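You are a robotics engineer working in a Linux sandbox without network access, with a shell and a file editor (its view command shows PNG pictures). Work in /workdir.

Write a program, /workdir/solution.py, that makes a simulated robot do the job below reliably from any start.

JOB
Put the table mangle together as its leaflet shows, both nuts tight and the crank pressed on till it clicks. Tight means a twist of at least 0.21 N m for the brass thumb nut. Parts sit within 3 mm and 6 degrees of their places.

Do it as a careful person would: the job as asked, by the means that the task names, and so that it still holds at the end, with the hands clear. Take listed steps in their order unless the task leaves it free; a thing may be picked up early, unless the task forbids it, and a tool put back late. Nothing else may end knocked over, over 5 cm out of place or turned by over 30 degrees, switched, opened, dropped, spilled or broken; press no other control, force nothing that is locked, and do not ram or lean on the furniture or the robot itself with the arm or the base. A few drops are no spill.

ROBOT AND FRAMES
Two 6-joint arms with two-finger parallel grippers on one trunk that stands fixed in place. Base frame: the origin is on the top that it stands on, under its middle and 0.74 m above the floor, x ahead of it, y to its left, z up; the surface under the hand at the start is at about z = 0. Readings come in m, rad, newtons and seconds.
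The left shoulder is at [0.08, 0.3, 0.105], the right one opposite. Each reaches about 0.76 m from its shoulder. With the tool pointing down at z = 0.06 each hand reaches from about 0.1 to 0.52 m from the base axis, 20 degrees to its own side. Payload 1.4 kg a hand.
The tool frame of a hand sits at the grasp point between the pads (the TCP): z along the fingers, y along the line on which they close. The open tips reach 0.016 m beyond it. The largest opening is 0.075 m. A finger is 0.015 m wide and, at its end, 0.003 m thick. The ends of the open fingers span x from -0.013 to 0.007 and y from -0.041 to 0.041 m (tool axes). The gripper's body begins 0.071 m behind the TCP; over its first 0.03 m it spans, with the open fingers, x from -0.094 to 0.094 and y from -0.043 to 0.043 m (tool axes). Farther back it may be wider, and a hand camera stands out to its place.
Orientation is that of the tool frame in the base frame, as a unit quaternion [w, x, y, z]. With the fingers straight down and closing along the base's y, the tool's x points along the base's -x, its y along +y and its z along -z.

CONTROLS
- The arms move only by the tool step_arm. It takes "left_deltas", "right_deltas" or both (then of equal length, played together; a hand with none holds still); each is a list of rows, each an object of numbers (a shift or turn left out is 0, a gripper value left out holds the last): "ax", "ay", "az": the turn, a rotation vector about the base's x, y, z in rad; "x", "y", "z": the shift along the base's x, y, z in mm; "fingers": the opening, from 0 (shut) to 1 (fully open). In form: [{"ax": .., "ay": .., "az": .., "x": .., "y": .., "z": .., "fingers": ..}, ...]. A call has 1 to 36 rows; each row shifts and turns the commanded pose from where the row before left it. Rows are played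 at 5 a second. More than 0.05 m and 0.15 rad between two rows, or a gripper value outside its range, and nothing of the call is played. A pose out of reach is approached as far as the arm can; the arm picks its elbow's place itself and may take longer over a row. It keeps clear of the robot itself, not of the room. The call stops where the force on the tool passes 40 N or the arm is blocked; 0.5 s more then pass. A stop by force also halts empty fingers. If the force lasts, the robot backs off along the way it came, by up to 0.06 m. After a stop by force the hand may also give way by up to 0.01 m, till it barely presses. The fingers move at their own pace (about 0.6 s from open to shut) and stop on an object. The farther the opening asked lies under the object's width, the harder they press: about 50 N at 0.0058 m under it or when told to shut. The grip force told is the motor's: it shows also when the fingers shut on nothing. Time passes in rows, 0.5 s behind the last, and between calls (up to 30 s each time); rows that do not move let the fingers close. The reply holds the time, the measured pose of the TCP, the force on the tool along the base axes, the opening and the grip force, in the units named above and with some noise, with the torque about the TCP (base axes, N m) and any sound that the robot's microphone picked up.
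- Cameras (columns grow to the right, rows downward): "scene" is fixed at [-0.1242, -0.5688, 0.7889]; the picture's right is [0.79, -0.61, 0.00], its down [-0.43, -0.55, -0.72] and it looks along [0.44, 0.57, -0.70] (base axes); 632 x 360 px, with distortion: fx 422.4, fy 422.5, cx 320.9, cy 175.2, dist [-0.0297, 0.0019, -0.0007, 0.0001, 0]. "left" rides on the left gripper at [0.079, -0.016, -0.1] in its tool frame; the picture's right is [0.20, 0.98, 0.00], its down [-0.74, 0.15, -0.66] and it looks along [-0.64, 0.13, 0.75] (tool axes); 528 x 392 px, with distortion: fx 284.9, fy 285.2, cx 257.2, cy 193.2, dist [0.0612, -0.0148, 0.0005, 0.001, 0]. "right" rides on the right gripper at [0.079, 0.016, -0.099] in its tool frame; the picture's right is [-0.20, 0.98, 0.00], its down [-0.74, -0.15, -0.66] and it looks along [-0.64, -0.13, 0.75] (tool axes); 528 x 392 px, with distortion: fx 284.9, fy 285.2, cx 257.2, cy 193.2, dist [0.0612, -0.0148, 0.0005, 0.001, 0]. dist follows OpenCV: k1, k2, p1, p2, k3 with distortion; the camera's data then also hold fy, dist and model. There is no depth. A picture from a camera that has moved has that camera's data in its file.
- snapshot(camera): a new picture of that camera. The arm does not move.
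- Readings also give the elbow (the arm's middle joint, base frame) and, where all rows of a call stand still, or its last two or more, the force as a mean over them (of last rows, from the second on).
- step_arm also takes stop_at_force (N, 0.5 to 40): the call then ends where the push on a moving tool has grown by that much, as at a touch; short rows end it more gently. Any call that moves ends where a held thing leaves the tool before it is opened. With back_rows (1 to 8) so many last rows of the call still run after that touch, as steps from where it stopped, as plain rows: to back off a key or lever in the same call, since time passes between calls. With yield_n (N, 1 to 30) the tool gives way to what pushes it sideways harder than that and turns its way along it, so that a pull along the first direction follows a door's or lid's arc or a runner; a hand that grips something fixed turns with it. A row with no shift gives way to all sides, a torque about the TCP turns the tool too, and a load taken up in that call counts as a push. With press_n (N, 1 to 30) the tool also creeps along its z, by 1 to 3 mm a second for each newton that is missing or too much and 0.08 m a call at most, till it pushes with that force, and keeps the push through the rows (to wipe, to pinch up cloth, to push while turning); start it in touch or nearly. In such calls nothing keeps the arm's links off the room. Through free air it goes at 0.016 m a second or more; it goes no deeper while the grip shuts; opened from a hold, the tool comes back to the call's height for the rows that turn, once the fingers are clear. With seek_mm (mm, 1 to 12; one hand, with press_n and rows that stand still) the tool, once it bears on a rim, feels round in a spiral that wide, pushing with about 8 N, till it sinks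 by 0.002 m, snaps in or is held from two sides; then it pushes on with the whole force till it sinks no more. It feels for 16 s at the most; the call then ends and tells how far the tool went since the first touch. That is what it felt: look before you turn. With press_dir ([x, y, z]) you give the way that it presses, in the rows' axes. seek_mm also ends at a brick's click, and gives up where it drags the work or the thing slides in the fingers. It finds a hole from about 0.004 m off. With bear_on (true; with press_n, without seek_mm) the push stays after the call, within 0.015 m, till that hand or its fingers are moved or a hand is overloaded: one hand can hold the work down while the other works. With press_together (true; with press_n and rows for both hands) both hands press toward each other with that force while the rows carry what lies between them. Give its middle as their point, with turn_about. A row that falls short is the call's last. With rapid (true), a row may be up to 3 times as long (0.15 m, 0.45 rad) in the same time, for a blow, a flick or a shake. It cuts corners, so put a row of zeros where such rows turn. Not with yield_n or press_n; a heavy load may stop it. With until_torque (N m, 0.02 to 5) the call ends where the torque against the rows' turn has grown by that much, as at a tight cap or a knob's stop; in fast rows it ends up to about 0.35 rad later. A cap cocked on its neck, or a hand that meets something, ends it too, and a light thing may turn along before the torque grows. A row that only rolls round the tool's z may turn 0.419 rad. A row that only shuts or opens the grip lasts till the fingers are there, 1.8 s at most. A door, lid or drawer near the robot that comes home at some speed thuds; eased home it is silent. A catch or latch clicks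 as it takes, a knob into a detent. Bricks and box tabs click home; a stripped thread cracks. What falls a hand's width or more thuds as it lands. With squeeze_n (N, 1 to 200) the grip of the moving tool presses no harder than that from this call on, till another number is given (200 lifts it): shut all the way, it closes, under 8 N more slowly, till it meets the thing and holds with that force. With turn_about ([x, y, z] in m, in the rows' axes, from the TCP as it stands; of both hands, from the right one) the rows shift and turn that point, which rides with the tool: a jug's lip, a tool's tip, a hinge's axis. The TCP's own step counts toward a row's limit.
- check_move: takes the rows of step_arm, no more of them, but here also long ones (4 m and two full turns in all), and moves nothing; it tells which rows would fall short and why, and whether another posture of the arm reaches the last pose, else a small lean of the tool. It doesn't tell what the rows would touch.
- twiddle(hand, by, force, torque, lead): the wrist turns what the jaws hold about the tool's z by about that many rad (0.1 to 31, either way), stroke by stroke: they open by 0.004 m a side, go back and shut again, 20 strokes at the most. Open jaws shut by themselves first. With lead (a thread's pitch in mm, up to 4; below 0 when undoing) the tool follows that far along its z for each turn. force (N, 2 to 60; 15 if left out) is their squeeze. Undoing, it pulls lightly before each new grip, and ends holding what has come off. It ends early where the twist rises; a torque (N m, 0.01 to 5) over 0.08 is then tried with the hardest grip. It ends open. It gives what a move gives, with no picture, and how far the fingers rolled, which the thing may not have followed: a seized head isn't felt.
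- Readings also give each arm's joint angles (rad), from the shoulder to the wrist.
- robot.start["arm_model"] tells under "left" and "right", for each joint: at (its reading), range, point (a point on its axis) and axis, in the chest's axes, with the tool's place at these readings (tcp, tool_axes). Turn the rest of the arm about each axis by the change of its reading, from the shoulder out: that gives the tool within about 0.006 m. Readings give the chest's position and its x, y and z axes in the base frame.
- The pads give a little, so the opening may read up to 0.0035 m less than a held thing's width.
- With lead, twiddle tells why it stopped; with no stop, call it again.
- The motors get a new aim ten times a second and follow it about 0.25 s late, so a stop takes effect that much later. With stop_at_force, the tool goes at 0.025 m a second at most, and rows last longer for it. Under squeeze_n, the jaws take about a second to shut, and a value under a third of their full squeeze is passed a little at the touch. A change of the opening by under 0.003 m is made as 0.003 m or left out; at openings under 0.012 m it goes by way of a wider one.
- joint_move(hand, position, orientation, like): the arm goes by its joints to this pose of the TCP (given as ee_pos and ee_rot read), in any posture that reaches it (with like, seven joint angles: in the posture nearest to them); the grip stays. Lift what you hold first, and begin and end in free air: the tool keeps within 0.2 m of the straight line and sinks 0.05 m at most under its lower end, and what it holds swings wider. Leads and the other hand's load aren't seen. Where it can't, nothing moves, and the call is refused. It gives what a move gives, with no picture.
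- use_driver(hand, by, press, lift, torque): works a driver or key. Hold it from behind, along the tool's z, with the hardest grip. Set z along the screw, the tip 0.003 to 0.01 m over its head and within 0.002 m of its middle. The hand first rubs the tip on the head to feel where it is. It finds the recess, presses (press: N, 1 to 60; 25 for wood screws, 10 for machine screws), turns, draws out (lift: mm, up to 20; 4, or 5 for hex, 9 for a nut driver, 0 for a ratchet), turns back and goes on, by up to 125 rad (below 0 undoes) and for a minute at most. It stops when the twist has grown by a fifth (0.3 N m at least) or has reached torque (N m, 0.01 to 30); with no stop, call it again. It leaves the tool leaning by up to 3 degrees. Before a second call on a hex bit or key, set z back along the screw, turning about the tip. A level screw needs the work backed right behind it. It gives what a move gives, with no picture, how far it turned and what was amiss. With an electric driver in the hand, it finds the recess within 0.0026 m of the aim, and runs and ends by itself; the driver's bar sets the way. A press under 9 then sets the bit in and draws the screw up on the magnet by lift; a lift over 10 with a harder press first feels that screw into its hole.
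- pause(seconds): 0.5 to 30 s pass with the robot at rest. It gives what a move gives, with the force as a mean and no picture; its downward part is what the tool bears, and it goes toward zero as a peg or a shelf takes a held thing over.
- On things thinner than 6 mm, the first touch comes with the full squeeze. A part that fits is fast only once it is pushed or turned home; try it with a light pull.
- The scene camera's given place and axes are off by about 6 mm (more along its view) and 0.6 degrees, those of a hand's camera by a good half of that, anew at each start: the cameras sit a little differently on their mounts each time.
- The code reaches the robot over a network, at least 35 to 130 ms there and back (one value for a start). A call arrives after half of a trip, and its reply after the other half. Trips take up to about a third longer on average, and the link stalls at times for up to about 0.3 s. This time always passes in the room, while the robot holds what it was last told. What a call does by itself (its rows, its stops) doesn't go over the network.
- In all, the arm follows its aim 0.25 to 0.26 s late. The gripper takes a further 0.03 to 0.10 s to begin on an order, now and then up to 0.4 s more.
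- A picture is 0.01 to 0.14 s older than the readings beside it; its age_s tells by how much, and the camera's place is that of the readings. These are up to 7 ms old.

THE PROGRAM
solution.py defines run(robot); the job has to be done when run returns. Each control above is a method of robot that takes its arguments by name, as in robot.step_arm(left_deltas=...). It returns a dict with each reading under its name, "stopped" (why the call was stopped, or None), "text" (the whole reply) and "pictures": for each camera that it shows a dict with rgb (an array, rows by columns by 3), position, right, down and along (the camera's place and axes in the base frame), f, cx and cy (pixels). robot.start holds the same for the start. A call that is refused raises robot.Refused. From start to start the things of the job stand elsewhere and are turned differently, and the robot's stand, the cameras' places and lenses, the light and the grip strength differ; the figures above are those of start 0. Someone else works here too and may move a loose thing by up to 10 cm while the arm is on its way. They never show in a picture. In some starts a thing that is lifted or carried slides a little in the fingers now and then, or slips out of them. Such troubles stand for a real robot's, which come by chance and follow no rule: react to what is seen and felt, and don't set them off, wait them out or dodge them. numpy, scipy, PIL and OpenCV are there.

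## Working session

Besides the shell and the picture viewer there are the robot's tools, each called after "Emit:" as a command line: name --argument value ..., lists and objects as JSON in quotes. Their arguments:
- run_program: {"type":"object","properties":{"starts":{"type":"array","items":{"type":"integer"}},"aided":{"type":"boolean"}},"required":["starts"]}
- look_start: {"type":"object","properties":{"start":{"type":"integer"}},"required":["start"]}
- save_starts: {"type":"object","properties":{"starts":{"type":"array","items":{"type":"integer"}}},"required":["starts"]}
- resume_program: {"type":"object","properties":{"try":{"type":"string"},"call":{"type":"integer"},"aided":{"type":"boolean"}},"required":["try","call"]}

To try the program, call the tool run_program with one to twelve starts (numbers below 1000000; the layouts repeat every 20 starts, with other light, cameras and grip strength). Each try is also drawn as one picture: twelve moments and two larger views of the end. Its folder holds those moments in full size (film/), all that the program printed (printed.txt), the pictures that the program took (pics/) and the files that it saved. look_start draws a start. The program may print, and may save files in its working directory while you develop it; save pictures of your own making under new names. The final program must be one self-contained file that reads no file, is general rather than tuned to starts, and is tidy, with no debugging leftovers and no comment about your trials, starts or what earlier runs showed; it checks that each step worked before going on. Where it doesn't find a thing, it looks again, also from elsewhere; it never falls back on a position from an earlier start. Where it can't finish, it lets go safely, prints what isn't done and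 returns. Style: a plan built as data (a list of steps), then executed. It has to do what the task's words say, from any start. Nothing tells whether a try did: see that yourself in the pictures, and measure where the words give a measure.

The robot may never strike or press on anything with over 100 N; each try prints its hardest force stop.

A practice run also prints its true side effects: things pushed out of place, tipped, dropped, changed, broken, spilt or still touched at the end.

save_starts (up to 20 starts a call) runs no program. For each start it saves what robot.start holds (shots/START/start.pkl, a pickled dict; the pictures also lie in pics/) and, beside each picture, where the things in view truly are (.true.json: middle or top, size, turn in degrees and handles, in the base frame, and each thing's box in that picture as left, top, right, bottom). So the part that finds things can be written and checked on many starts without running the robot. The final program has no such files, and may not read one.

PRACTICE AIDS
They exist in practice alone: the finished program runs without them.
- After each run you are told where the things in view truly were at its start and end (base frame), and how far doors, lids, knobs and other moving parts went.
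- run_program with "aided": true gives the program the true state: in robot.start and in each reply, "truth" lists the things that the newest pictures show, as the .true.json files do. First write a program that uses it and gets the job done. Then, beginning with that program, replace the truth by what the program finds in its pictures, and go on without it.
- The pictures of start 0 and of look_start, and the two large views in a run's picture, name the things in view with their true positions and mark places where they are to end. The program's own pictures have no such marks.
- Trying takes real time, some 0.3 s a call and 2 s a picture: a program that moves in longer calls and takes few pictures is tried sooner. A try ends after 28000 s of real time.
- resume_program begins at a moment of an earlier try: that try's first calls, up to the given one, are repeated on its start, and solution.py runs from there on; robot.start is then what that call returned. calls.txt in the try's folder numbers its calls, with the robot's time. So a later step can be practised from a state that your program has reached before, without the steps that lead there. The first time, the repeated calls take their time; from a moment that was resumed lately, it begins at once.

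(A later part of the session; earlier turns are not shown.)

```bash
cd /workdir && cat src/30_vision.py src/35_table.py src/40_arm.py
```

```text
# ----------------------------------------------------------------------------
# Pictures, and fitting solids to the edges in them
# ----------------------------------------------------------------------------

# hue from, hue to (degrees), saturation from, saturation to
COLOURS = {
    "green": (88, 175, 0.09, 2.0),
    "blue": (203, 235, 0.42, 2.0),
    "wood": (20, 58, 0.14, 0.78),
    "bronze": (6, 100, 0.20, 2.0),
    "handle": (6, 40, 0.28, 2.0),
    "brass": (28, 105, 0.28, 2.0),
    "red": (-18, 11, 0.45, 2.0),
    "white": (-180, 180, -1.0, 0.30),
    "steel": (-180, 180, -1.0, 0.45),
    "grey": (-180, 180, -1.0, 0.16),
}
NEUTRAL = ("white", "steel", "grey")
GRIPPER_TINT = np.array([1.03, 1.0, 0.97], np.float32)
PROFILE_STEP = 0.5

Edges = namedtuple("Edges", "points owners pixels normals inner outer")


def sample(image, pixels):
    pixels = pixels.astype(np.float32)
    return cv2.remap(image, pixels[..., 0], pixels[..., 1], cv2.INTER_LINEAR,
                     borderMode=cv2.BORDER_REPLICATE)


class Shot:
    """A picture freed of distortion and colour cast, and its camera's pose as read."""

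    def __init__(self, picture, on_hand=True):
        self.focal = np.array([picture["f"], picture.get("fy", picture["f"])])
        self.centre = np.array([picture["cx"], picture["cy"]])
        matrix = np.array([[self.focal[0], 0, self.centre[0]], [0, self.focal[1], self.centre[1]], [0, 0, 1]])
        rgb = np.asarray(picture["rgb"], np.float32)
        self.size = np.array(rgb.shape[1::-1])
        maps = cv2.initUndistortRectifyMap(matrix, np.array(picture.get("dist", np.zeros(5)), float), None,
                                           matrix, rgb.shape[1::-1], cv2.CV_32FC1)
        covered = (maps[0] >= 0) & (maps[0] <= self.size[0] - 1) & (maps[1] >= 0) & (maps[1] <= self.size[1] - 1)
        self.margin = cv2.distanceTransform(np.pad(covered, 1).astype(np.uint8), cv2.DIST_L2, 3)[1:-1, 1:-1]
        if on_hand:
            body = rgb[-22:, 200:-200].reshape(-1, 3).mean(0)
            rgb = rgb * np.clip(body.mean() * GRIPPER_TINT / body, 0.85, 1.18)
        self.rgb = np.clip(cv2.remap(rgb, *maps, cv2.INTER_CUBIC, borderMode=cv2.BORDER_REPLICATE), 0, 290)
        smooth = cv2.GaussianBlur(self.rgb, (0, 0), 0.6)
        red, green, blue = smooth[..., 0], smooth[..., 1], smooth[..., 2]
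        self.tone = np.dstack([(red + 2 * green + blue) / 4, 0.7 * (red - green), 0.35 * (red + green) - 0.7 * blue])
        self.hsv = cv2.cvtColor(cv2.GaussianBlur(self.rgb, (0, 0), 0.9) + 3, cv2.COLOR_RGB2HSV)
        self.masks = {}
        self.read = np.eye(4)
        axes = np.array([picture["right"], picture["down"], picture["along"]]).T
        self.read[:3, :3] = Rotation.from_matrix(axes).as_matrix()
        self.read[:3, 3] = 1000 * np.asarray(picture["position"])

    def mask(self, colour):
        """How well each pixel goes with a colour, from 0 to 1."""
        if colour not in self.masks:
            low, high, pale, deep = COLOURS[colour]
            hue, saturation = self.hsv[..., 0], self.hsv[..., 1]
            off = np.abs((hue - (low + high) / 2 + 180) % 360 - 180) - (high - low) / 2
            fits = np.clip(0.5 + np.minimum(saturation - pale, deep - saturation) / 0.1, 0, 1)
            self.masks[colour] = fits if colour in NEUTRAL else fits * np.clip(0.5 - off / 8, 0, 1)
        return self.masks[colour]

    def project(self, points):
        return points[..., :2] / np.maximum(points[..., 2:], 1.0) * self.focal + self.centre

    def rays(self, pixels):
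        flat = (np.asarray(pixels, float) - self.centre) / self.focal
        return unit(np.concatenate([flat, np.ones(flat.shape[:-1] + (1,))], -1))

    def shows(self, points, border=4):
        pixels = np.clip(self.project(points), 0, self.size - 1).astype(int)
        return (points[..., 2] > 25) & (self.margin[pixels[..., 1], pixels[..., 0]] > border)


def cast_all(placed, rays):
    """Depth and colour of the first solid along rays from the camera."""
    depth, colour = np.full(len(rays), np.inf), np.full(len(rays), "", "U8")
    for solid, pose in placed:
        found, which = solid.cast(inverse(pose)[:3, 3], rays @ pose[:3, :3])
        nearer = found < depth
        depth[nearer], colour[nearer] = found[nearer], solid.colours[which[nearer]]
    return depth, colour


def visible_edges(shot, solid, pose, others=(), most=700, guard=2.5):
    """The edges of a solid that show, with the colours to be expected on their two sides."""
    points, tangents, owners = solid.edges(inverse(pose)[:3, 3])
    seen = apply(pose, points)
    pixels = shot.project(seen)
    along = shot.project(seen + 0.1 * tangents @ pose[:3, :3].T) - pixels
    distance = np.linalg.norm(seen, axis=1)
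    foreshortening = np.linalg.norm(along, axis=1) * distance / (0.1 * shot.focal[0])
    rows = np.flatnonzero(shot.shows(seen) & (foreshortening > 0.25))
    rows = rows[cast_all([(solid, pose)], unit(seen[rows]))[0] > distance[rows] - 0.4]
    normals = unit(along[rows][:, ::-1] * (1, -1))

    def beside(gap):
        return shot.rays(np.vstack([pixels[rows] - gap * normals, pixels[rows] + gap * normals]))

    if len(others) and len(rows):
        free = (cast_all(others, beside(guard))[0].reshape(2, -1) > distance[rows] - 1.0).all(0)
        rows, normals = rows[free], normals[free]
    if len(rows) > most:
        pick = np.random.default_rng(0).permutation(len(rows))[:most]
        rows, normals = rows[pick], normals[pick]
    inner, outer = cast_all([(solid, pose), *others], beside(1.8))[1].reshape(2, -1)
    real = (inner != outer) | ~solid.blended[owners[rows]]
    rows = rows[real]
    return Edges(points[rows], owners[rows], pixels[rows], normals[real], inner[real], outer[real])


def edge_profiles(shot, edges, reach):
    """Along each edge's normal: how strong a step there is, and how well its colours suit."""
    offsets = np.arange(-reach - 2, reach + 2.01, PROFILE_STEP)
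    line = edges.pixels[:, None] + offsets[:, None] * edges.normals[:, None]
    tangent = edges.normals[:, None, ::-1] * (1, -1)
    tone = sum(sample(shot.tone, line + side * tangent) for side in (-1.0, 0.0, 1.0)) / 3
    step = tone[:, 5:-3] - tone[:, 3:-5]
    strength = np.linalg.norm(step, axis=2)
    level = tone[:, 4:-4, 0]
    suits = np.ones_like(strength)
    for colour in set(edges.inner) | set(edges.outer):
        for own, other, sign in ((edges.inner, edges.outer, 1), (edges.outer, edges.inner, -1)):
            rows = np.flatnonzero(own == colour)
            if not len(rows) or colour == "":
                continue
            if colour == "hole":
                suits[rows] *= np.where(sign * step[rows, :, 0] > 0, 1.0, 0.2)
                continue
            member = sample(shot.mask(colour), line[rows])
            here, there = (member[:, :-8], member[:, 8:])[::sign]
            suits[rows] *= 0.12 + 0.88 * here
            differs = (other[rows] != colour) & (other[rows] != "hole")
            if colour not in NEUTRAL:
                suits[rows[differs]] *= 1 - np.where(other[rows[differs], None] == "", 0.7, 0.3) * there[differs]
    salient = strength ** 2 / (strength ** 2 + (2.5 + 0.022 * level) ** 2)
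    peaks = np.zeros_like(suits)
    middle, before, after = strength[:, 1:-1], strength[:, :-2], strength[:, 2:]
    dominant = np.sqrt(strength / (cv2.dilate(strength, np.ones((1, 15), np.uint8)) + 1e-6))
    peaks[:, 1:-1] = ((middle >= before) & (middle > after)) * (salient * suits * dominant)[:, 1:-1]
    places = np.tile(offsets[4:-4], (len(peaks), 1))
    places[:, 1:-1] += PROFILE_STEP * np.clip(0.5 * (after - before) / np.maximum(2 * middle - before - after, 1e-6), -1, 1)
    return places, peaks


def pick_peaks(places, peaks, expected, spread):
    """For each edge the place and the worth of the best step near where it is expected."""
    worth = peaks * np.exp(-0.5 * ((places - expected[:, None]) / spread) ** 2)
    rows, best = np.arange(len(peaks)), worth.argmax(1)
    return places[rows, best], peaks[rows, best] * (worth[rows, best] > 0.02)


Fit = namedtuple("Fit", "values information support count")


def fit_edges(shot, placing, covariance, others=(), start=None, rounds=4, most=700):
    """Find the values for which placing(values), a list of (solid, pose in the camera), suits the picture.

    The values are expected round zero with the given covariance. The result tells how much the picture
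    alone says about them, and which share of the edges in view were found where they belong.
    """
    size = len(covariance)
    prior = np.linalg.inv(covariance)
    values = np.zeros(size) if start is None else np.array(start, float)
    root = np.linalg.cholesky(covariance)
    generator = np.random.default_rng(1)
    information, support, count = np.zeros((size, size)), 0.0, 0
    for index in range(rounds):
        placed = placing(values)
        nudged = [placing(values + 1e-3 * root[:, k]) for k in range(size)]
        found, slopes = [], []
        for k, (solid, pose) in enumerate(placed):
            edges = visible_edges(shot, solid, pose, [*placed[:k], *placed[k + 1:], *others], most // len(placed))
            found.append(edges)
            slopes.append(np.stack([((shot.project(apply(near[k][1], edges.points)) - edges.pixels)
                                     * edges.normals).sum(1) / 1e-3 for near in nudged], 1))
        edges = Edges(*(np.concatenate(part) for part in zip(*found)))
        count = len(edges.points)
        if count < 8:
            return Fit(values, np.zeros((size, size)), 0.0, count)
        slope = np.vstack(slopes) @ np.linalg.inv(root)
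        scale = (1.0, 0.3)[index] if index < min(2, rounds - 2) else 0.0
        reach = int(np.clip(2.8 * scale * np.percentile(np.linalg.norm(slope @ root, axis=1), 80), 5, 60))
        places, peaks = edge_profiles(shot, edges, reach)
        change = np.zeros(size)
        if scale:
            change = search_peaks(peaks, reach, slope, scale * root, values, prior, generator)
        for spread in (2.5, 1.6, 1.1, 0.9) if index < rounds - 1 else (1.1, 0.9, 0.9):
            target, worth = pick_peaks(places, peaks, slope @ change, spread)
            weight = worth / (1 + ((target - slope @ change) / (0.55 * spread)) ** 2) ** 2
            information = slope.T @ (slope * weight[:, None]) / 0.7 ** 2
            change = np.linalg.solve(information + prior, slope.T @ (weight * target) / 0.7 ** 2 - prior @ values)
        support = float((worth * (np.abs(target - slope @ change) < 1.1)).mean())
        values = values + change
    return Fit(values, information, support, count)


def search_peaks(peaks, reach, slope, root, values, prior, generator):
    """Random search for the change of the values that lays most edges on steps."""
    rows = generator.permutation(len(peaks))[:260]
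    peaks, slope = peaks[rows].astype(np.float32), slope[rows]
    changes = generator.normal(size=(1500, len(values))) @ root.T
    changes[0] = 0
    blur = max(1.2, reach / 9)
    for _ in range(7):
        half = int(2.5 * blur / PROFILE_STEP)
        bell = np.exp(-0.5 * (np.arange(-half, half + 1) * PROFILE_STEP / blur) ** 2).astype(np.float32)
        field = np.exp(cv2.dilate(np.log(peaks + 1e-3), np.ones((1, 3), np.uint8)))
        field = np.minimum(cv2.filter2D(field, -1, bell[None] / 3, borderType=cv2.BORDER_CONSTANT), 1.0)
        field[:, [0, -1]] = field.mean() / 2
        columns = np.clip((changes @ slope.T + reach) / PROFILE_STEP + 0.5, 0, field.shape[1] - 1).astype(int)
        total = values + changes
        score = field[np.arange(len(rows)), columns].mean(1) - 0.004 * ((total @ prior) * total).sum(1)
        best = changes[np.argsort(-score)[:25]]
        root = root * 0.62
        changes = np.repeat(best, 30, 0) + generator.normal(size=(750, len(values))) @ root.T * 0.6
        changes[:25] = best
        blur = max(0.9, blur * 0.7)
    return best[0]


# ----------------------------------------------------------------------------
# The table top as a map
# ----------------------------------------------------------------------------

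CELL = 10.0


class Ground:
    """Which cells of the table show its bare top in a picture of the whole scene."""

    xs, ys = np.arange(20, 621, CELL), np.arange(-640, 801, CELL)
    cells = np.stack(np.meshgrid(xs, ys, [0.0], indexing="ij"), -1)[:, :, 0]

    def __init__(self, shot):
        seen = apply(inverse(shot.read), self.cells)
        shown = shot.shows(seen)
        colours = np.log(sample(cv2.GaussianBlur(shot.rgb, (0, 0), 0.8), shot.project(seen)) + 8)
        level = colours.mean(-1)
        features = np.dstack([(colours - level[..., None]) / 0.06, level / 0.4])
        some = features[shown][::7]
        usual = some[(cdist(some, some) < 0.7).sum(1).argmax()]
        self.bare = shown & (np.linalg.norm(features - usual, axis=2) < 1.3)
        self.room = CELL * cv2.distanceTransform(np.pad(self.bare, 1).astype(np.uint8), cv2.DIST_L2, 5)[1:-1, 1:-1]

    def flat_at(self, points):
        rows, columns = (np.clip(np.round((points[..., k] - line[0]) / CELL).astype(int), 0, len(line) - 1)
                         for k, line in enumerate((self.xs, self.ys)))
        return self.room[rows, columns] > 20

    def spots(self):
        """Points well inside the bare parts, some way apart."""
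        order = np.argsort(-np.minimum(self.room, 60), axis=None, kind="stable")[:(self.room > 38).sum()]
        spots = [np.full(3, np.inf)]
        for point in self.cells.reshape(-1, 3)[order]:
            if 110 < point[0] < 540 and cdist([point], spots).min() > 55:
                spots.append(point)
        return np.array(spots)[1:]


# ----------------------------------------------------------------------------
# The arm: kinematics and shape. Joints: base, shoulder, elbow, pitch, yaw, roll.
# ----------------------------------------------------------------------------

SIDE = {"left": 1, "right": -1}
UPPER, FORE, BEND = 264.0, math.hypot(245, 60), math.atan2(60, 245)
LINKS = np.array([(0, 0, 0), (20, 0, 105), (0, 0, UPPER), (-60, 0, 245), (0, 0, 74), (0, 0, 0), (44, 0, 166.4)])
AXES = (2, 1, 1, 1, 0, 2)
LOWEST = np.array([-2.58, -1.535, 0.035, -1.535, -1.535, -2.059])
HIGHEST = np.array([2.58, 2.059, 3.054, 1.535, 1.535, 2.059])
FULL_GAP, TIP = 75.0, 15.0


def arm_base(hand):
    return shift(60, 300 * SIDE[hand], 0)


def camera_mount(hand):
    mount = shift(79.2, -16 * SIDE[hand], -99.6)
    mount[:3, :3] = Rotation.from_euler("xyz", [-41.107, 0, 90 - 11.7 * SIDE[hand]], degrees=True).as_matrix()
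    return mount


def link_poses(base, joints):
    """The poses of the six links and of the tool, for one set of joint angles or a stack of them."""
    joints = np.asarray(joints, float)
    cos, sin = np.cos(joints), np.sin(joints)
    pose, poses = base, []
    for k, axis in enumerate(AXES):
        i, j = (axis + 1) % 3, (axis + 2) % 3
        step = np.tile(shift(*LINKS[k]), joints.shape[:-1] + (1, 1))
        step[..., i, i] = step[..., j, j] = cos[..., k]
        step[..., j, i], step[..., i, j] = sin[..., k], -sin[..., k]
        pose = pose @ step
        poses.append(pose)
    return poses + [pose @ shift(*LINKS[6])]


def solve_joints(base, tool):
    """Joint angles for a tool pose or a stack of them; nan where the arm is too short."""
    tool = inverse(base) @ tool
    wrist = tool[..., :3, 3] - tool[..., :3, :3] @ LINKS[6]
    swing = np.arctan2(wrist[..., 1], wrist[..., 0])
    cos, sin = np.cos(swing)[..., None], np.sin(swing)[..., None]
    out, side = cos * tool[..., 0, :] + sin * tool[..., 1, :], cos * tool[..., 1, :] - sin * tool[..., 0, :]
    pitch = np.arctan2(out[..., 2], tool[..., 2, 2]) % (2 * math.pi)
    far = np.hypot(wrist[..., 0], wrist[..., 1]) - LINKS[1, 0] - LINKS[4, 2] * np.sin(pitch)
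    high = wrist[..., 2] - LINKS[1, 2] - LINKS[4, 2] * np.cos(pitch)
    cosine = (far ** 2 + high ** 2 - UPPER ** 2 - FORE ** 2) / (2 * UPPER * FORE)
    elbow = np.arccos(np.where(np.abs(cosine) < 1, cosine, np.nan))
    shoulder = np.arctan2(far, high) - np.arctan2(FORE * np.sin(elbow), UPPER + FORE * np.cos(elbow))
    return np.stack([swing, shoulder, elbow + BEND, pitch - shoulder - elbow - BEND,
                     -np.arcsin(np.clip(side[..., 2], -1, 1)), np.arctan2(side[..., 0], side[..., 1])], -1)


def joint_room(joints):
    """How far the joints are from their limits, the stretched arm and the wrist's dead point."""
    room = np.minimum(joints - LOWEST, HIGHEST - joints).min(-1)
    room = np.minimum(room, np.minimum(joints[..., 2] - BEND - 0.3, 1.4 - np.abs(joints[..., 4])))
    return np.nan_to_num(room, nan=-9.0)


def finger_pieces(side, gap):
    def section(z, near, outer):
        part = (9.8 - z) / 66.8
        return [(x, y, z) for x in (near, -6 - 62 * part) for y in (-0.8 + 3.9 * part, outer)]

    tip = [(x, y, z) for x, z in ((7.9, 13.2), (-6, 9.8)) for y in (-0.8, 2.4)]
    knee, root = section(-13, 7.7, 7.2), section(-55.1, 7.9, 24.5)
    foot = [(x, y, -64) for x in (7.9, -68) for y in (4.1, 24.5)]
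    return [Hull((np.array(corners) + gap / 2 * Y) * (1, side, 1), "grey") for corners in (tip + knee, knee + root + foot)]


@lru_cache(maxsize=None)
def fingers_solid(gap):
    return Solid(finger_pieces(1, gap) + finger_pieces(-1, gap), 2.5)


OWN_PALM = Solid([box((-94, 12), (-75, 75), (-110, -62), "grey")], 50)
WRIST = Solid([box((-96, 12), (-45, 45), (-95, -62), "grey"), Rod((-44, 0, -95), (-44, 0, -200), 36, "grey"),
               Rod((-15, 0, -114), (100, 0, -108), 22, "grey")], 50)


def finger_balls():
    """Balls (x, y, z, radius) that fill the finger whose pad lies at y = 0."""
    balls = []
    for z, far, radius in ((13, -8, 2), (9.5, -11, 2), (5.5, -14, 2.3), (1, -17, 2.7), (-5, -22, 3.2), (-12, -28, 3.8),
                           (-21, -36, 5.5), (-32, -50, 8), (-45, -76, 10.5), (-59, -98, 13.5)):
        balls += [(x, radius, z, radius) for x in spread(far + radius, 8 - radius, 1.7 * radius)]
    return np.array(balls)


def ball_row(start, end, radius):
    count = int(np.linalg.norm(np.subtract(end, start)) / radius) + 2
    return [(*point, radius) for point in np.linspace(start, end, count)]


FINGER_BALLS = finger_balls()
LINK_BALLS = {
    1: np.array(ball_row((0, 0, 110), (0, 0, 215), 36) + [(0, 0, UPPER, 48)]),
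    2: np.array(ball_row((-60, 0, 40), (-60, 0, 245), 33) + [(-55, 0, 30, 44)]),
    3: np.array(ball_row((0, 0, 0), (-45, 0, 40), 36) + [(-66, 0, 74, 42)]),
    5: np.array(ball_row((0, 0, 0), (0, 0, 60), 36)),
}
BASE_BALLS = np.array(ball_row((0, 0, 20), (0, 0, 70), 44) + [(20, y, 105, 38) for y in (-14, 14)])


@lru_cache(maxsize=None)
def hand_balls(hand, gap):
    palm = [(x, y, -80, 13) for x in spread(-83, -1, 21) for y in spread(-31, 31, 23)]
    camera = camera_mount(hand)
    bracket = ball_row((-15, 0, -116), camera[:3, 3] - 14 * camera[:3, 2], 11) + [(*apply(camera, -12 * Z), 19)]
    fingers = [(FINGER_BALLS + (0, gap / 2, 0, 0)) * (1, s, 1, 1) for s in BOTH]
    return np.vstack([*fingers, palm, bracket])
```

```bash
cd /workdir && cat src/50_belief.py src/60_planning.py
```

```text
# ----------------------------------------------------------------------------
# What is believed: one Kalman filter over the arms' errors and the things' poses
# ----------------------------------------------------------------------------

def sigmas(millimetres, degrees):
    return np.r_[np.ones(3) * millimetres, np.ones(3) * degrees * DEG]


class Body:
    """Something with a pose on a parent: the table (None), an arm or another body."""

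    def __init__(self, name, solid, local, parent=None):
        self.name, self.solid, self.local, self.parent = name, solid, local, parent
        self.slots = None

    def placed(self, change=None):
        pose = self.local if change is None else self.local @ motion(change[self.slots])
        return pose if self.parent is None else self.parent.placed(change) @ pose

    def correct(self, change):
        self.local = self.local @ motion(change)


def lineage(body):
    return [] if body is None else [body] + lineage(body.parent)


def relative(a, b, change=None):
    return b.placed(change) if a is None else inverse(a.placed(change)) @ b.placed(change)


class Belief:
    def __init__(self):
        self.bodies, self.covariance = [], np.zeros((0, 0))

    def add(self, body, sigma):
        known = len(self.covariance)
        body.slots = np.arange(known, known + len(sigma))
        self.bodies.append(body)
        self.covariance = np.pad(self.covariance, (0, len(sigma)))
        self.loosen(body.slots, sigma)
        return body

    def loosen(self, slots, sigma, keep=1.0):
        """Keep a share of the present errors and add new ones."""
        self.covariance[slots] *= keep
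        self.covariance[:, slots] *= keep
        self.covariance[slots, slots] += np.square(sigma)

    def assume(self, body, parent, local, sigma):
        body.parent, body.local = parent, local
        self.loosen(body.slots, sigma, keep=0.0)

    def slope(self, a, b):
        """How the pose of b, seen from a, changes with each error."""
        size = len(self.covariance)
        slope, back = np.zeros((6, size)), inverse(relative(a, b))
        for body in set(lineage(a)) ^ set(lineage(b)):
            for slot in body.slots:
                step = back @ relative(a, b, 1e-6 * (np.arange(size) == slot))
                slope[:, slot] = 1e6 * np.r_[step[:3, 3], step[2, 1], step[0, 2], step[1, 0]]
        return slope

    def doubt(self, a, b):
        slope = self.slope(a, b)
        return slope @ self.covariance @ slope.T

    def hand_over(self, body, parent):
        """From now on the body rides on another parent."""
        carry = np.eye(len(self.covariance))
        carry[body.slots] = self.slope(parent, body)
        self.covariance = carry @ self.covariance @ carry.T
        body.local, body.parent = relative(parent, body), parent

    def learn(self, slope, information, evidence):
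        """Take in a measurement of slope @ errors, given in information form."""
        cross = self.covariance @ slope.T
        gain = cross @ np.linalg.inv(np.eye(len(slope)) + information @ slope @ cross)
        change = gain @ evidence
        self.covariance = self.covariance - gain @ information @ cross.T
        self.covariance = (self.covariance + self.covariance.T) / 2
        for body in self.bodies:
            body.correct(change[body.slots])


# ----------------------------------------------------------------------------
# Driving an arm whose joints are springs with friction
# ----------------------------------------------------------------------------

OFFSET_SIGMA = np.array([0.8, 0.9, 0.8, 2.8, 1.5, 3.5]) * DEG
TOOL_SIGMA = 5.0
SLACK_SIGMA = np.array([0.07, 0.05, 0.05, 0.09, 0.12, 0.09]) * DEG
BACKLASH = np.array([0.13, 0, 0, 0, 0.02, 0.04]) * DEG
FRICTION = np.array([0.15, 0.33, 0.2, 0.27, 0.24, 0.22]) * DEG
STIFFNESS = np.array([80.0, 80, 80, 10, 10, 10]) * 1000
AIM_SIGMA = sigmas(0.5, 0.08)
LEVER = np.array([450.0, 450, 350, 250, 170, 100])


class Trouble(Exception):
    """Something did not go as planned."""


class Arm:
    """An arm, and as a body of the belief its tool frame.

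    Joint angles are the true ones; only `aim` and `link` are in the motors' terms.
    """

    def __init__(self, hand, belief, reading):
        self.name, self.belief, self.load = hand, belief, None
        self.parent = belief.add(Body("base", None, arm_base(hand)), sigmas((14, 9, 7), (0.35, 0.65, 0.5)))
        self.error = np.zeros(12)
        belief.add(self, np.r_[OFFSET_SIGMA, SLACK_SIGMA])
        self.camera = belief.add(Body("camera", None, camera_mount(hand), self), sigmas((2.5, 2.5, 3.5), 0.25))
        self.link = self.motors(reading)
        self.aim, self.push = link_poses(arm_base(hand), self.link)[-1], np.zeros(6)
        self.bias, self.band, self.weight, self.weighs_at = np.zeros(6), FRICTION.copy(), 0.0, np.zeros(3)
        self.drive_doubt = np.diag(np.square(np.r_[np.full(6, 0.2 * DEG), 0.3 * FRICTION, 0]))
        self.gap = FULL_GAP
        self.read(reading)
        belief.learn(belief.slope(None, self)[:3], np.eye(3) / TOOL_SIGMA ** 2, np.zeros(3))

    @property
    def offsets(self):
        return self.error[:6] + self.error[6:]

    @property
    def joints(self):
        return self.link + self.offsets

    @property
    def solid(self):
        return fingers_solid(round(self.gap, 1))

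    def placed(self, change=None):
        extra = 0 if change is None else change[self.slots[:6]] + change[self.slots[6:]]
        return link_poses(self.parent.placed(change), self.joints + extra)[-1]

    def correct(self, change):
        self.error = self.error + change

    def solve(self, tool):
        return solve_joints(self.parent.local, tool)

    def room(self, joints):
        return joint_room(joints - self.offsets)

    def motors(self, reading):
        w, x, y, z = reading[self.name + "_ee_rot"]
        pose = shift(*1000 * np.array(reading[self.name + "_ee_pos"]))
        pose[:3, :3] = Rotation.from_quat([x, y, z, w]).as_matrix()
        return solve_joints(arm_base(self.name), pose)

    def read(self, reading):
        self.follow(self.motors(reading))
        self.gap = 1000 * reading[self.name + "_finger_gap"]
        self.force = np.array(reading[self.name + "_ft_force"])
        self.torque = np.array(reading[self.name + "_wrist_torque"])

    def follow(self, motors):
        self.motor_joints = motors
        self.link = np.clip(self.link, motors - BACKLASH, motors + BACKLASH)

    def lead(self, joints, force, point):
        """How far the joints' aims must lead for the tool to exert a force at one of its points."""
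        poses = link_poses(self.parent.local, joints)
        levers = apply(poses[-1], point) - np.array([pose[:3, 3] for pose in poses[:6]])
        return (np.cross(levers, force) * [pose[:3, axis] for pose, axis in zip(poses, AXES)]).sum(1) / STIFFNESS

    def bear(self, weight, point):
        self.weight, self.weighs_at = weight, point
        self.drive_doubt[12] = self.drive_doubt[:, 12] = 0
        self.drive_doubt[12, 12] = (0.25 * weight) ** 2

    def rows(self, path, fingers, leads):
        """The rows for a path of joint angles; each joint is led by what friction and loads hold back."""
        rows, last = [], self.joints
        for joints, lead in zip(path, np.broadcast_to(leads, path.shape)):
            moving = np.abs(joints - last) * LEVER > 0.2
            self.push = np.where(moving, np.sign(joints - last), self.push)
            last = np.where(moving, joints, last)
            lead = lead + self.bias + self.push * self.band + self.lead(joints, self.weight * Z, self.weighs_at)
            aim = link_poses(arm_base(self.name), joints - self.offsets + lead)[-1]
            step = np.round((aim - self.aim)[:3, 3], 1)
            spin = np.round(Rotation.from_matrix(aim[:3, :3] @ self.aim[:3, :3].T).as_rotvec(), 3)
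            self.aim[:3, 3] += step
            self.aim[:3, :3] = turn(spin)[:3, :3] @ self.aim[:3, :3]
            rows.append(dict(zip(("x", "y", "z", "ax", "ay", "az"), map(float, [*step, *spin]))))
            if fingers is not None:
                rows[-1]["fingers"] = float(np.clip(fingers / FULL_GAP, 0, 1))
        return rows

    def travelled(self, distance):
        """After a move the small errors are partly new."""
        keep = 0.99 * math.exp(-distance / 0.3)
        self.error[6:] *= keep
        self.belief.loosen(self.slots[6:], SLACK_SIGMA * math.sqrt(1 - keep ** 2), keep)
        drift = (0.012 + 0.08 * (1 - keep)) * DEG
        self.drive_doubt += np.diag(np.square(np.r_[np.full(6, drift), 0.015 * FRICTION, 0]))

    def learn_drive(self, moved):
        """A joint that was moved in free air rests on an edge of its friction band."""
        base = arm_base(self.name)
        command = solve_joints(base, self.aim)
        scatter = np.array([solve_joints(base, self.aim @ motion(step)) - command for step in np.diag(AIM_SIGMA)])[:, moved]
        slope = np.c_[np.eye(6), np.diag(self.push), self.lead(self.joints, Z, self.weighs_at)][moved]
        surprise = (command - self.motor_joints)[moved] - slope @ np.r_[self.bias, self.band, self.weight]
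        cross = self.drive_doubt @ slope.T
        trust = np.linalg.inv(slope @ cross + scatter.T @ scatter + (0.06 * DEG) ** 2 * np.eye(len(slope)))
        if np.isfinite(trust).all():
            gain = cross @ trust / max(1.0, math.sqrt(surprise @ trust @ surprise) / 4)
            change = gain @ surprise
            self.bias, self.weight = self.bias + change[:6], self.weight + change[12]
            self.band = np.clip(self.band + change[6:12], 0.2 * FRICTION, 3 * FRICTION)
            self.drive_doubt -= gain @ cross.T


# ----------------------------------------------------------------------------
# Free space, routes and viewpoints
# ----------------------------------------------------------------------------

POLE_RADIUS = 75.0
FAR = 40.0


def arm_balls(arm, joints, gap, load=None):
    """Centres (for each set of joint angles) and radii of the balls that fill an arm and its load."""
    poses = link_poses(arm.parent.local, joints)
    groups = [(poses[k], balls) for k, balls in LINK_BALLS.items()] + [(poses[-1], hand_balls(arm.name, round(gap)))]
    if load is not None:
        groups.append((poses[-1], np.c_[load, np.full(len(load), 2.0)]))
    return (np.concatenate([apply(pose, balls[:, :3]) for pose, balls in groups], -2),
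            np.concatenate([balls[:, 3] for _, balls in groups]))


class Space:
    """The free space of one arm among placed solids, zones to keep out of and the other arm."""

    def __init__(self, arm, placed, zones, other, other_joints):
        self.arm, self.zones = arm, zones
        points = [apply(pose, solid.surface) for solid, pose in placed]
        self.tree = cKDTree(np.vstack(points + [-1000 * Z]), balanced_tree=False, compact_nodes=False)
        self.set_other(other, other_joints, other.gap)

    def set_other(self, other, joints, gap):
        centres, radii = arm_balls(other, joints, gap)
        picks = (radii > 10) | (np.arange(len(radii)) % 6 == 0)
        bases = [apply(each.parent.local, BASE_BALLS[:, :3]) for each in (self.arm, other)]
        self.balls = np.vstack([centres[picks], *bases])
        self.radii = np.r_[radii[picks] + 14, BASE_BALLS[:, 3] + 5, BASE_BALLS[:, 3] + 14]

    def clearance(self, joints, gap, load=None, floor=0.0):
        """The least room round the arm for each set of joint angles, up to FAR."""
        centres, radii = arm_balls(self.arm, np.atleast_2d(joints), gap, load)
        upper = len(LINK_BALLS[1])
        room = np.minimum(centres[..., 2] - floor, np.hypot(centres[..., 0], centres[..., 1]) - POLE_RADIUS)
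        for zone in self.zones:
            room = np.minimum(room, zone.distance(centres))
        for group in (radii < 15, radii >= 15):
            near = self.tree.query(centres[:, group], distance_upper_bound=FAR + radii[group].max())[0]
            room[:, group] = np.minimum(room[:, group], near)
        room = np.minimum((room - radii).min(1), FAR)
        picks = np.flatnonzero((radii > 10) | (np.arange(len(radii)) % 6 == 0))
        picks = picks[picks >= upper + len(LINK_BALLS[2])]
        outer = centres[:, picks]
        between = cdist(outer.reshape(-1, 3), self.balls).reshape(*outer.shape[:2], -1) - self.radii
        own = np.linalg.norm(outer[:, :, None] - centres[:, None, :upper], axis=3) - radii[:upper] - 14
        return np.minimum(room, (np.minimum(between.min(2), own.min(2)) - radii[picks]).min(1))

    def passable(self, a, b, gap, load, margins):
        """Is the straight way between two postures clear? Near an end its own margin will do."""
        length = (np.abs(b - a) * LEVER).sum()
        parts = spread(0, 1, 12 / max(length, 1))
        needed = np.minimum(margins[1], np.minimum(margins[0] + 0.15 * length * parts,
                                                   margins[2] + 0.15 * length * (1 - parts)))
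        joints = a + np.outer(parts, b - a)
        return all((self.clearance(joints[k::5], gap, load) >= needed[k::5]).all()
                   for k in (2, 0, 4, 1, 3) if k < len(parts))

    def route(self, start, goal, gap, load=None, margin=16.0):
        """Postures to pass through on a clear way, or None."""
        first, last = np.minimum(self.clearance(np.array([start, goal]), gap, load) - 1, margin)
        if self.passable(start, goal, gap, load, (first, margin, last)):
            return [goal]
        generator = np.random.default_rng(0)
        tools = link_poses(self.arm.parent.local, np.array([start, goal]))[-1]
        for scatter in (0.1, 0.2, 0.35, 0.55):
            ends = []
            for end, tool, least in ((start, tools[0], first), (goal, tools[1], last)):
                lifts = generator.uniform(0, 0.7, (60, 1)) * (0, -0.7, 0, -0.6, 0, 0)
                ways = np.vstack([end + lifts + scatter * generator.normal(size=(60, 6)),
                                  [self.arm.solve(shift(z=up) @ tool) for up in (30, 60, 100)]])
                ways = ways[self.arm.room(ways) > 0.04]
                ways = ways[self.clearance(ways, gap, load) > margin]
                ways = ways[np.argsort(np.abs((ways - end) * LEVER).sum(1))]
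                clear = (way for way in ways[:25] if self.passable(end, way, gap, load, (least, margin, margin)))
                ends.append([end] + [way for way, _ in zip(clear, range(8))])
            pairs = sorted(((a, b) for a in ends[0] for b in ends[1]),
                           key=lambda pair: np.abs(np.diff([start, *pair, goal], axis=0) * LEVER).sum())
            for a, b in pairs:
                if self.passable(a, b, gap, load, (first if a is start else margin, margin, last if b is goal else margin)):
                    return [way for way in (a, b) if way is not start and way is not goal] + [goal]
        return None


def joint_path(arm, start, postures, pace=1.0):
    """Joint angles row by row through the postures, easing in and out."""
    points = np.array([start, *postures])
    fine = np.vstack([np.linspace(a, b, 40, endpoint=False) for a, b in zip(points, points[1:])] + [points[-1:]])
    tools = link_poses(arm.parent.local, fine)[-1]
    steps = np.array([apart(a, b) for a, b in zip(tools, tools[1:])]) / (36 * pace, 0.11 * pace)
    effort = np.r_[0, np.cumsum(np.maximum(steps.max(1), np.abs(np.diff(fine, axis=0)).max(1) / (0.14 * pace)) + 1e-9)]
    count = int(math.ceil(effort[-1])) + 2
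    speeds = np.minimum(1, np.minimum(np.arange(count) + 0.6, np.arange(count)[::-1] + 0.4) / 1.6)
    marks = np.cumsum(speeds) / speeds.sum() * effort[-1]
    return np.stack([np.interp(marks, effort, column) for column in fine.T], 1)


def viewpoints(arm, target, distances, pixel=(0.0, -0.2)):
    """Joint angles from which the camera sees a point just beyond the fingertips."""
    ray = unit([*pixel, 1.0])
    level = turn(unit(np.cross(ray, Z) + 1e-9), math.acos(ray[2]))
    rolls = np.array([turn(Z, roll) for roll in np.arange(0, 360, 15) * DEG]) @ level @ inverse(arm.camera.local)
    eyes = np.array([shift(*target) @ turn(Z, bearing) @ turn(Y, (90 + dip) * DEG) @ shift(z=-distance)
                     for bearing in np.arange(0, 360, 15) * DEG for dip in (12, 25, 40, 55, 70) for distance in distances])
    joints = arm.solve(eyes[:, None] @ rolls)
    return joints[(arm.room(joints) > 0.08) & (np.abs(joints[..., 0]) < 2.1)]


@lru_cache(maxsize=None)
def open_sight(hand):
    """On a grid of directions from the camera: which of them pass the open fingers and the palm."""
    flat = np.stack(np.meshgrid(np.arange(-45, 46), np.arange(-33, 34), indexing="ij"), -1).reshape(-1, 2) / 50
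    back = inverse(camera_mount(hand))
    depth = cast_all([(fingers_solid(FULL_GAP), back), (OWN_PALM, back)], unit(np.c_[flat, np.ones(len(flat))]))[0]
    passing = np.isinf(depth).reshape(91, 67).astype(np.uint8)
    return cv2.erode(passing, np.ones((7, 7)), borderType=cv2.BORDER_CONSTANT, borderValue=0).astype(bool)


def unhidden(hand, seen):
    """Which points, in the camera's frame, show well inside the picture and beside the fingers."""
    cells = np.clip(np.round(50 * seen[..., :2] / np.maximum(seen[..., 2:], 1)) + (45, 33), 0, (90, 66)).astype(int)
    return open_sight(hand)[cells[..., 0], cells[..., 1]] & (seen[..., 2] > 40)


def sharpness(doubt, marks, eyes, shown):
    """How well a body's marks would be known after seeing those that show from each eye, on a log scale."""
    slopes = np.array([np.c_[np.eye(3), np.cross(np.eye(3), mark).T] for mark in marks])
    squares = slopes.swapaxes(1, 2) @ slopes
    rays = marks - eyes[:, None]
    weights = shown / (0.2 + (0.005 * np.linalg.norm(rays, axis=2)) ** 2) / 2
    along = np.einsum("mna,nai->mni", unit(rays), slopes)
    information = np.einsum("mn,nij->mij", weights, squares) - (along * weights[..., None]).swapaxes(1, 2) @ along
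    left = np.linalg.inv(np.eye(6) + doubt @ information) @ doubt
    return -0.5 * np.log(np.einsum("mij,ji->m", left, squares.mean(0)))
```

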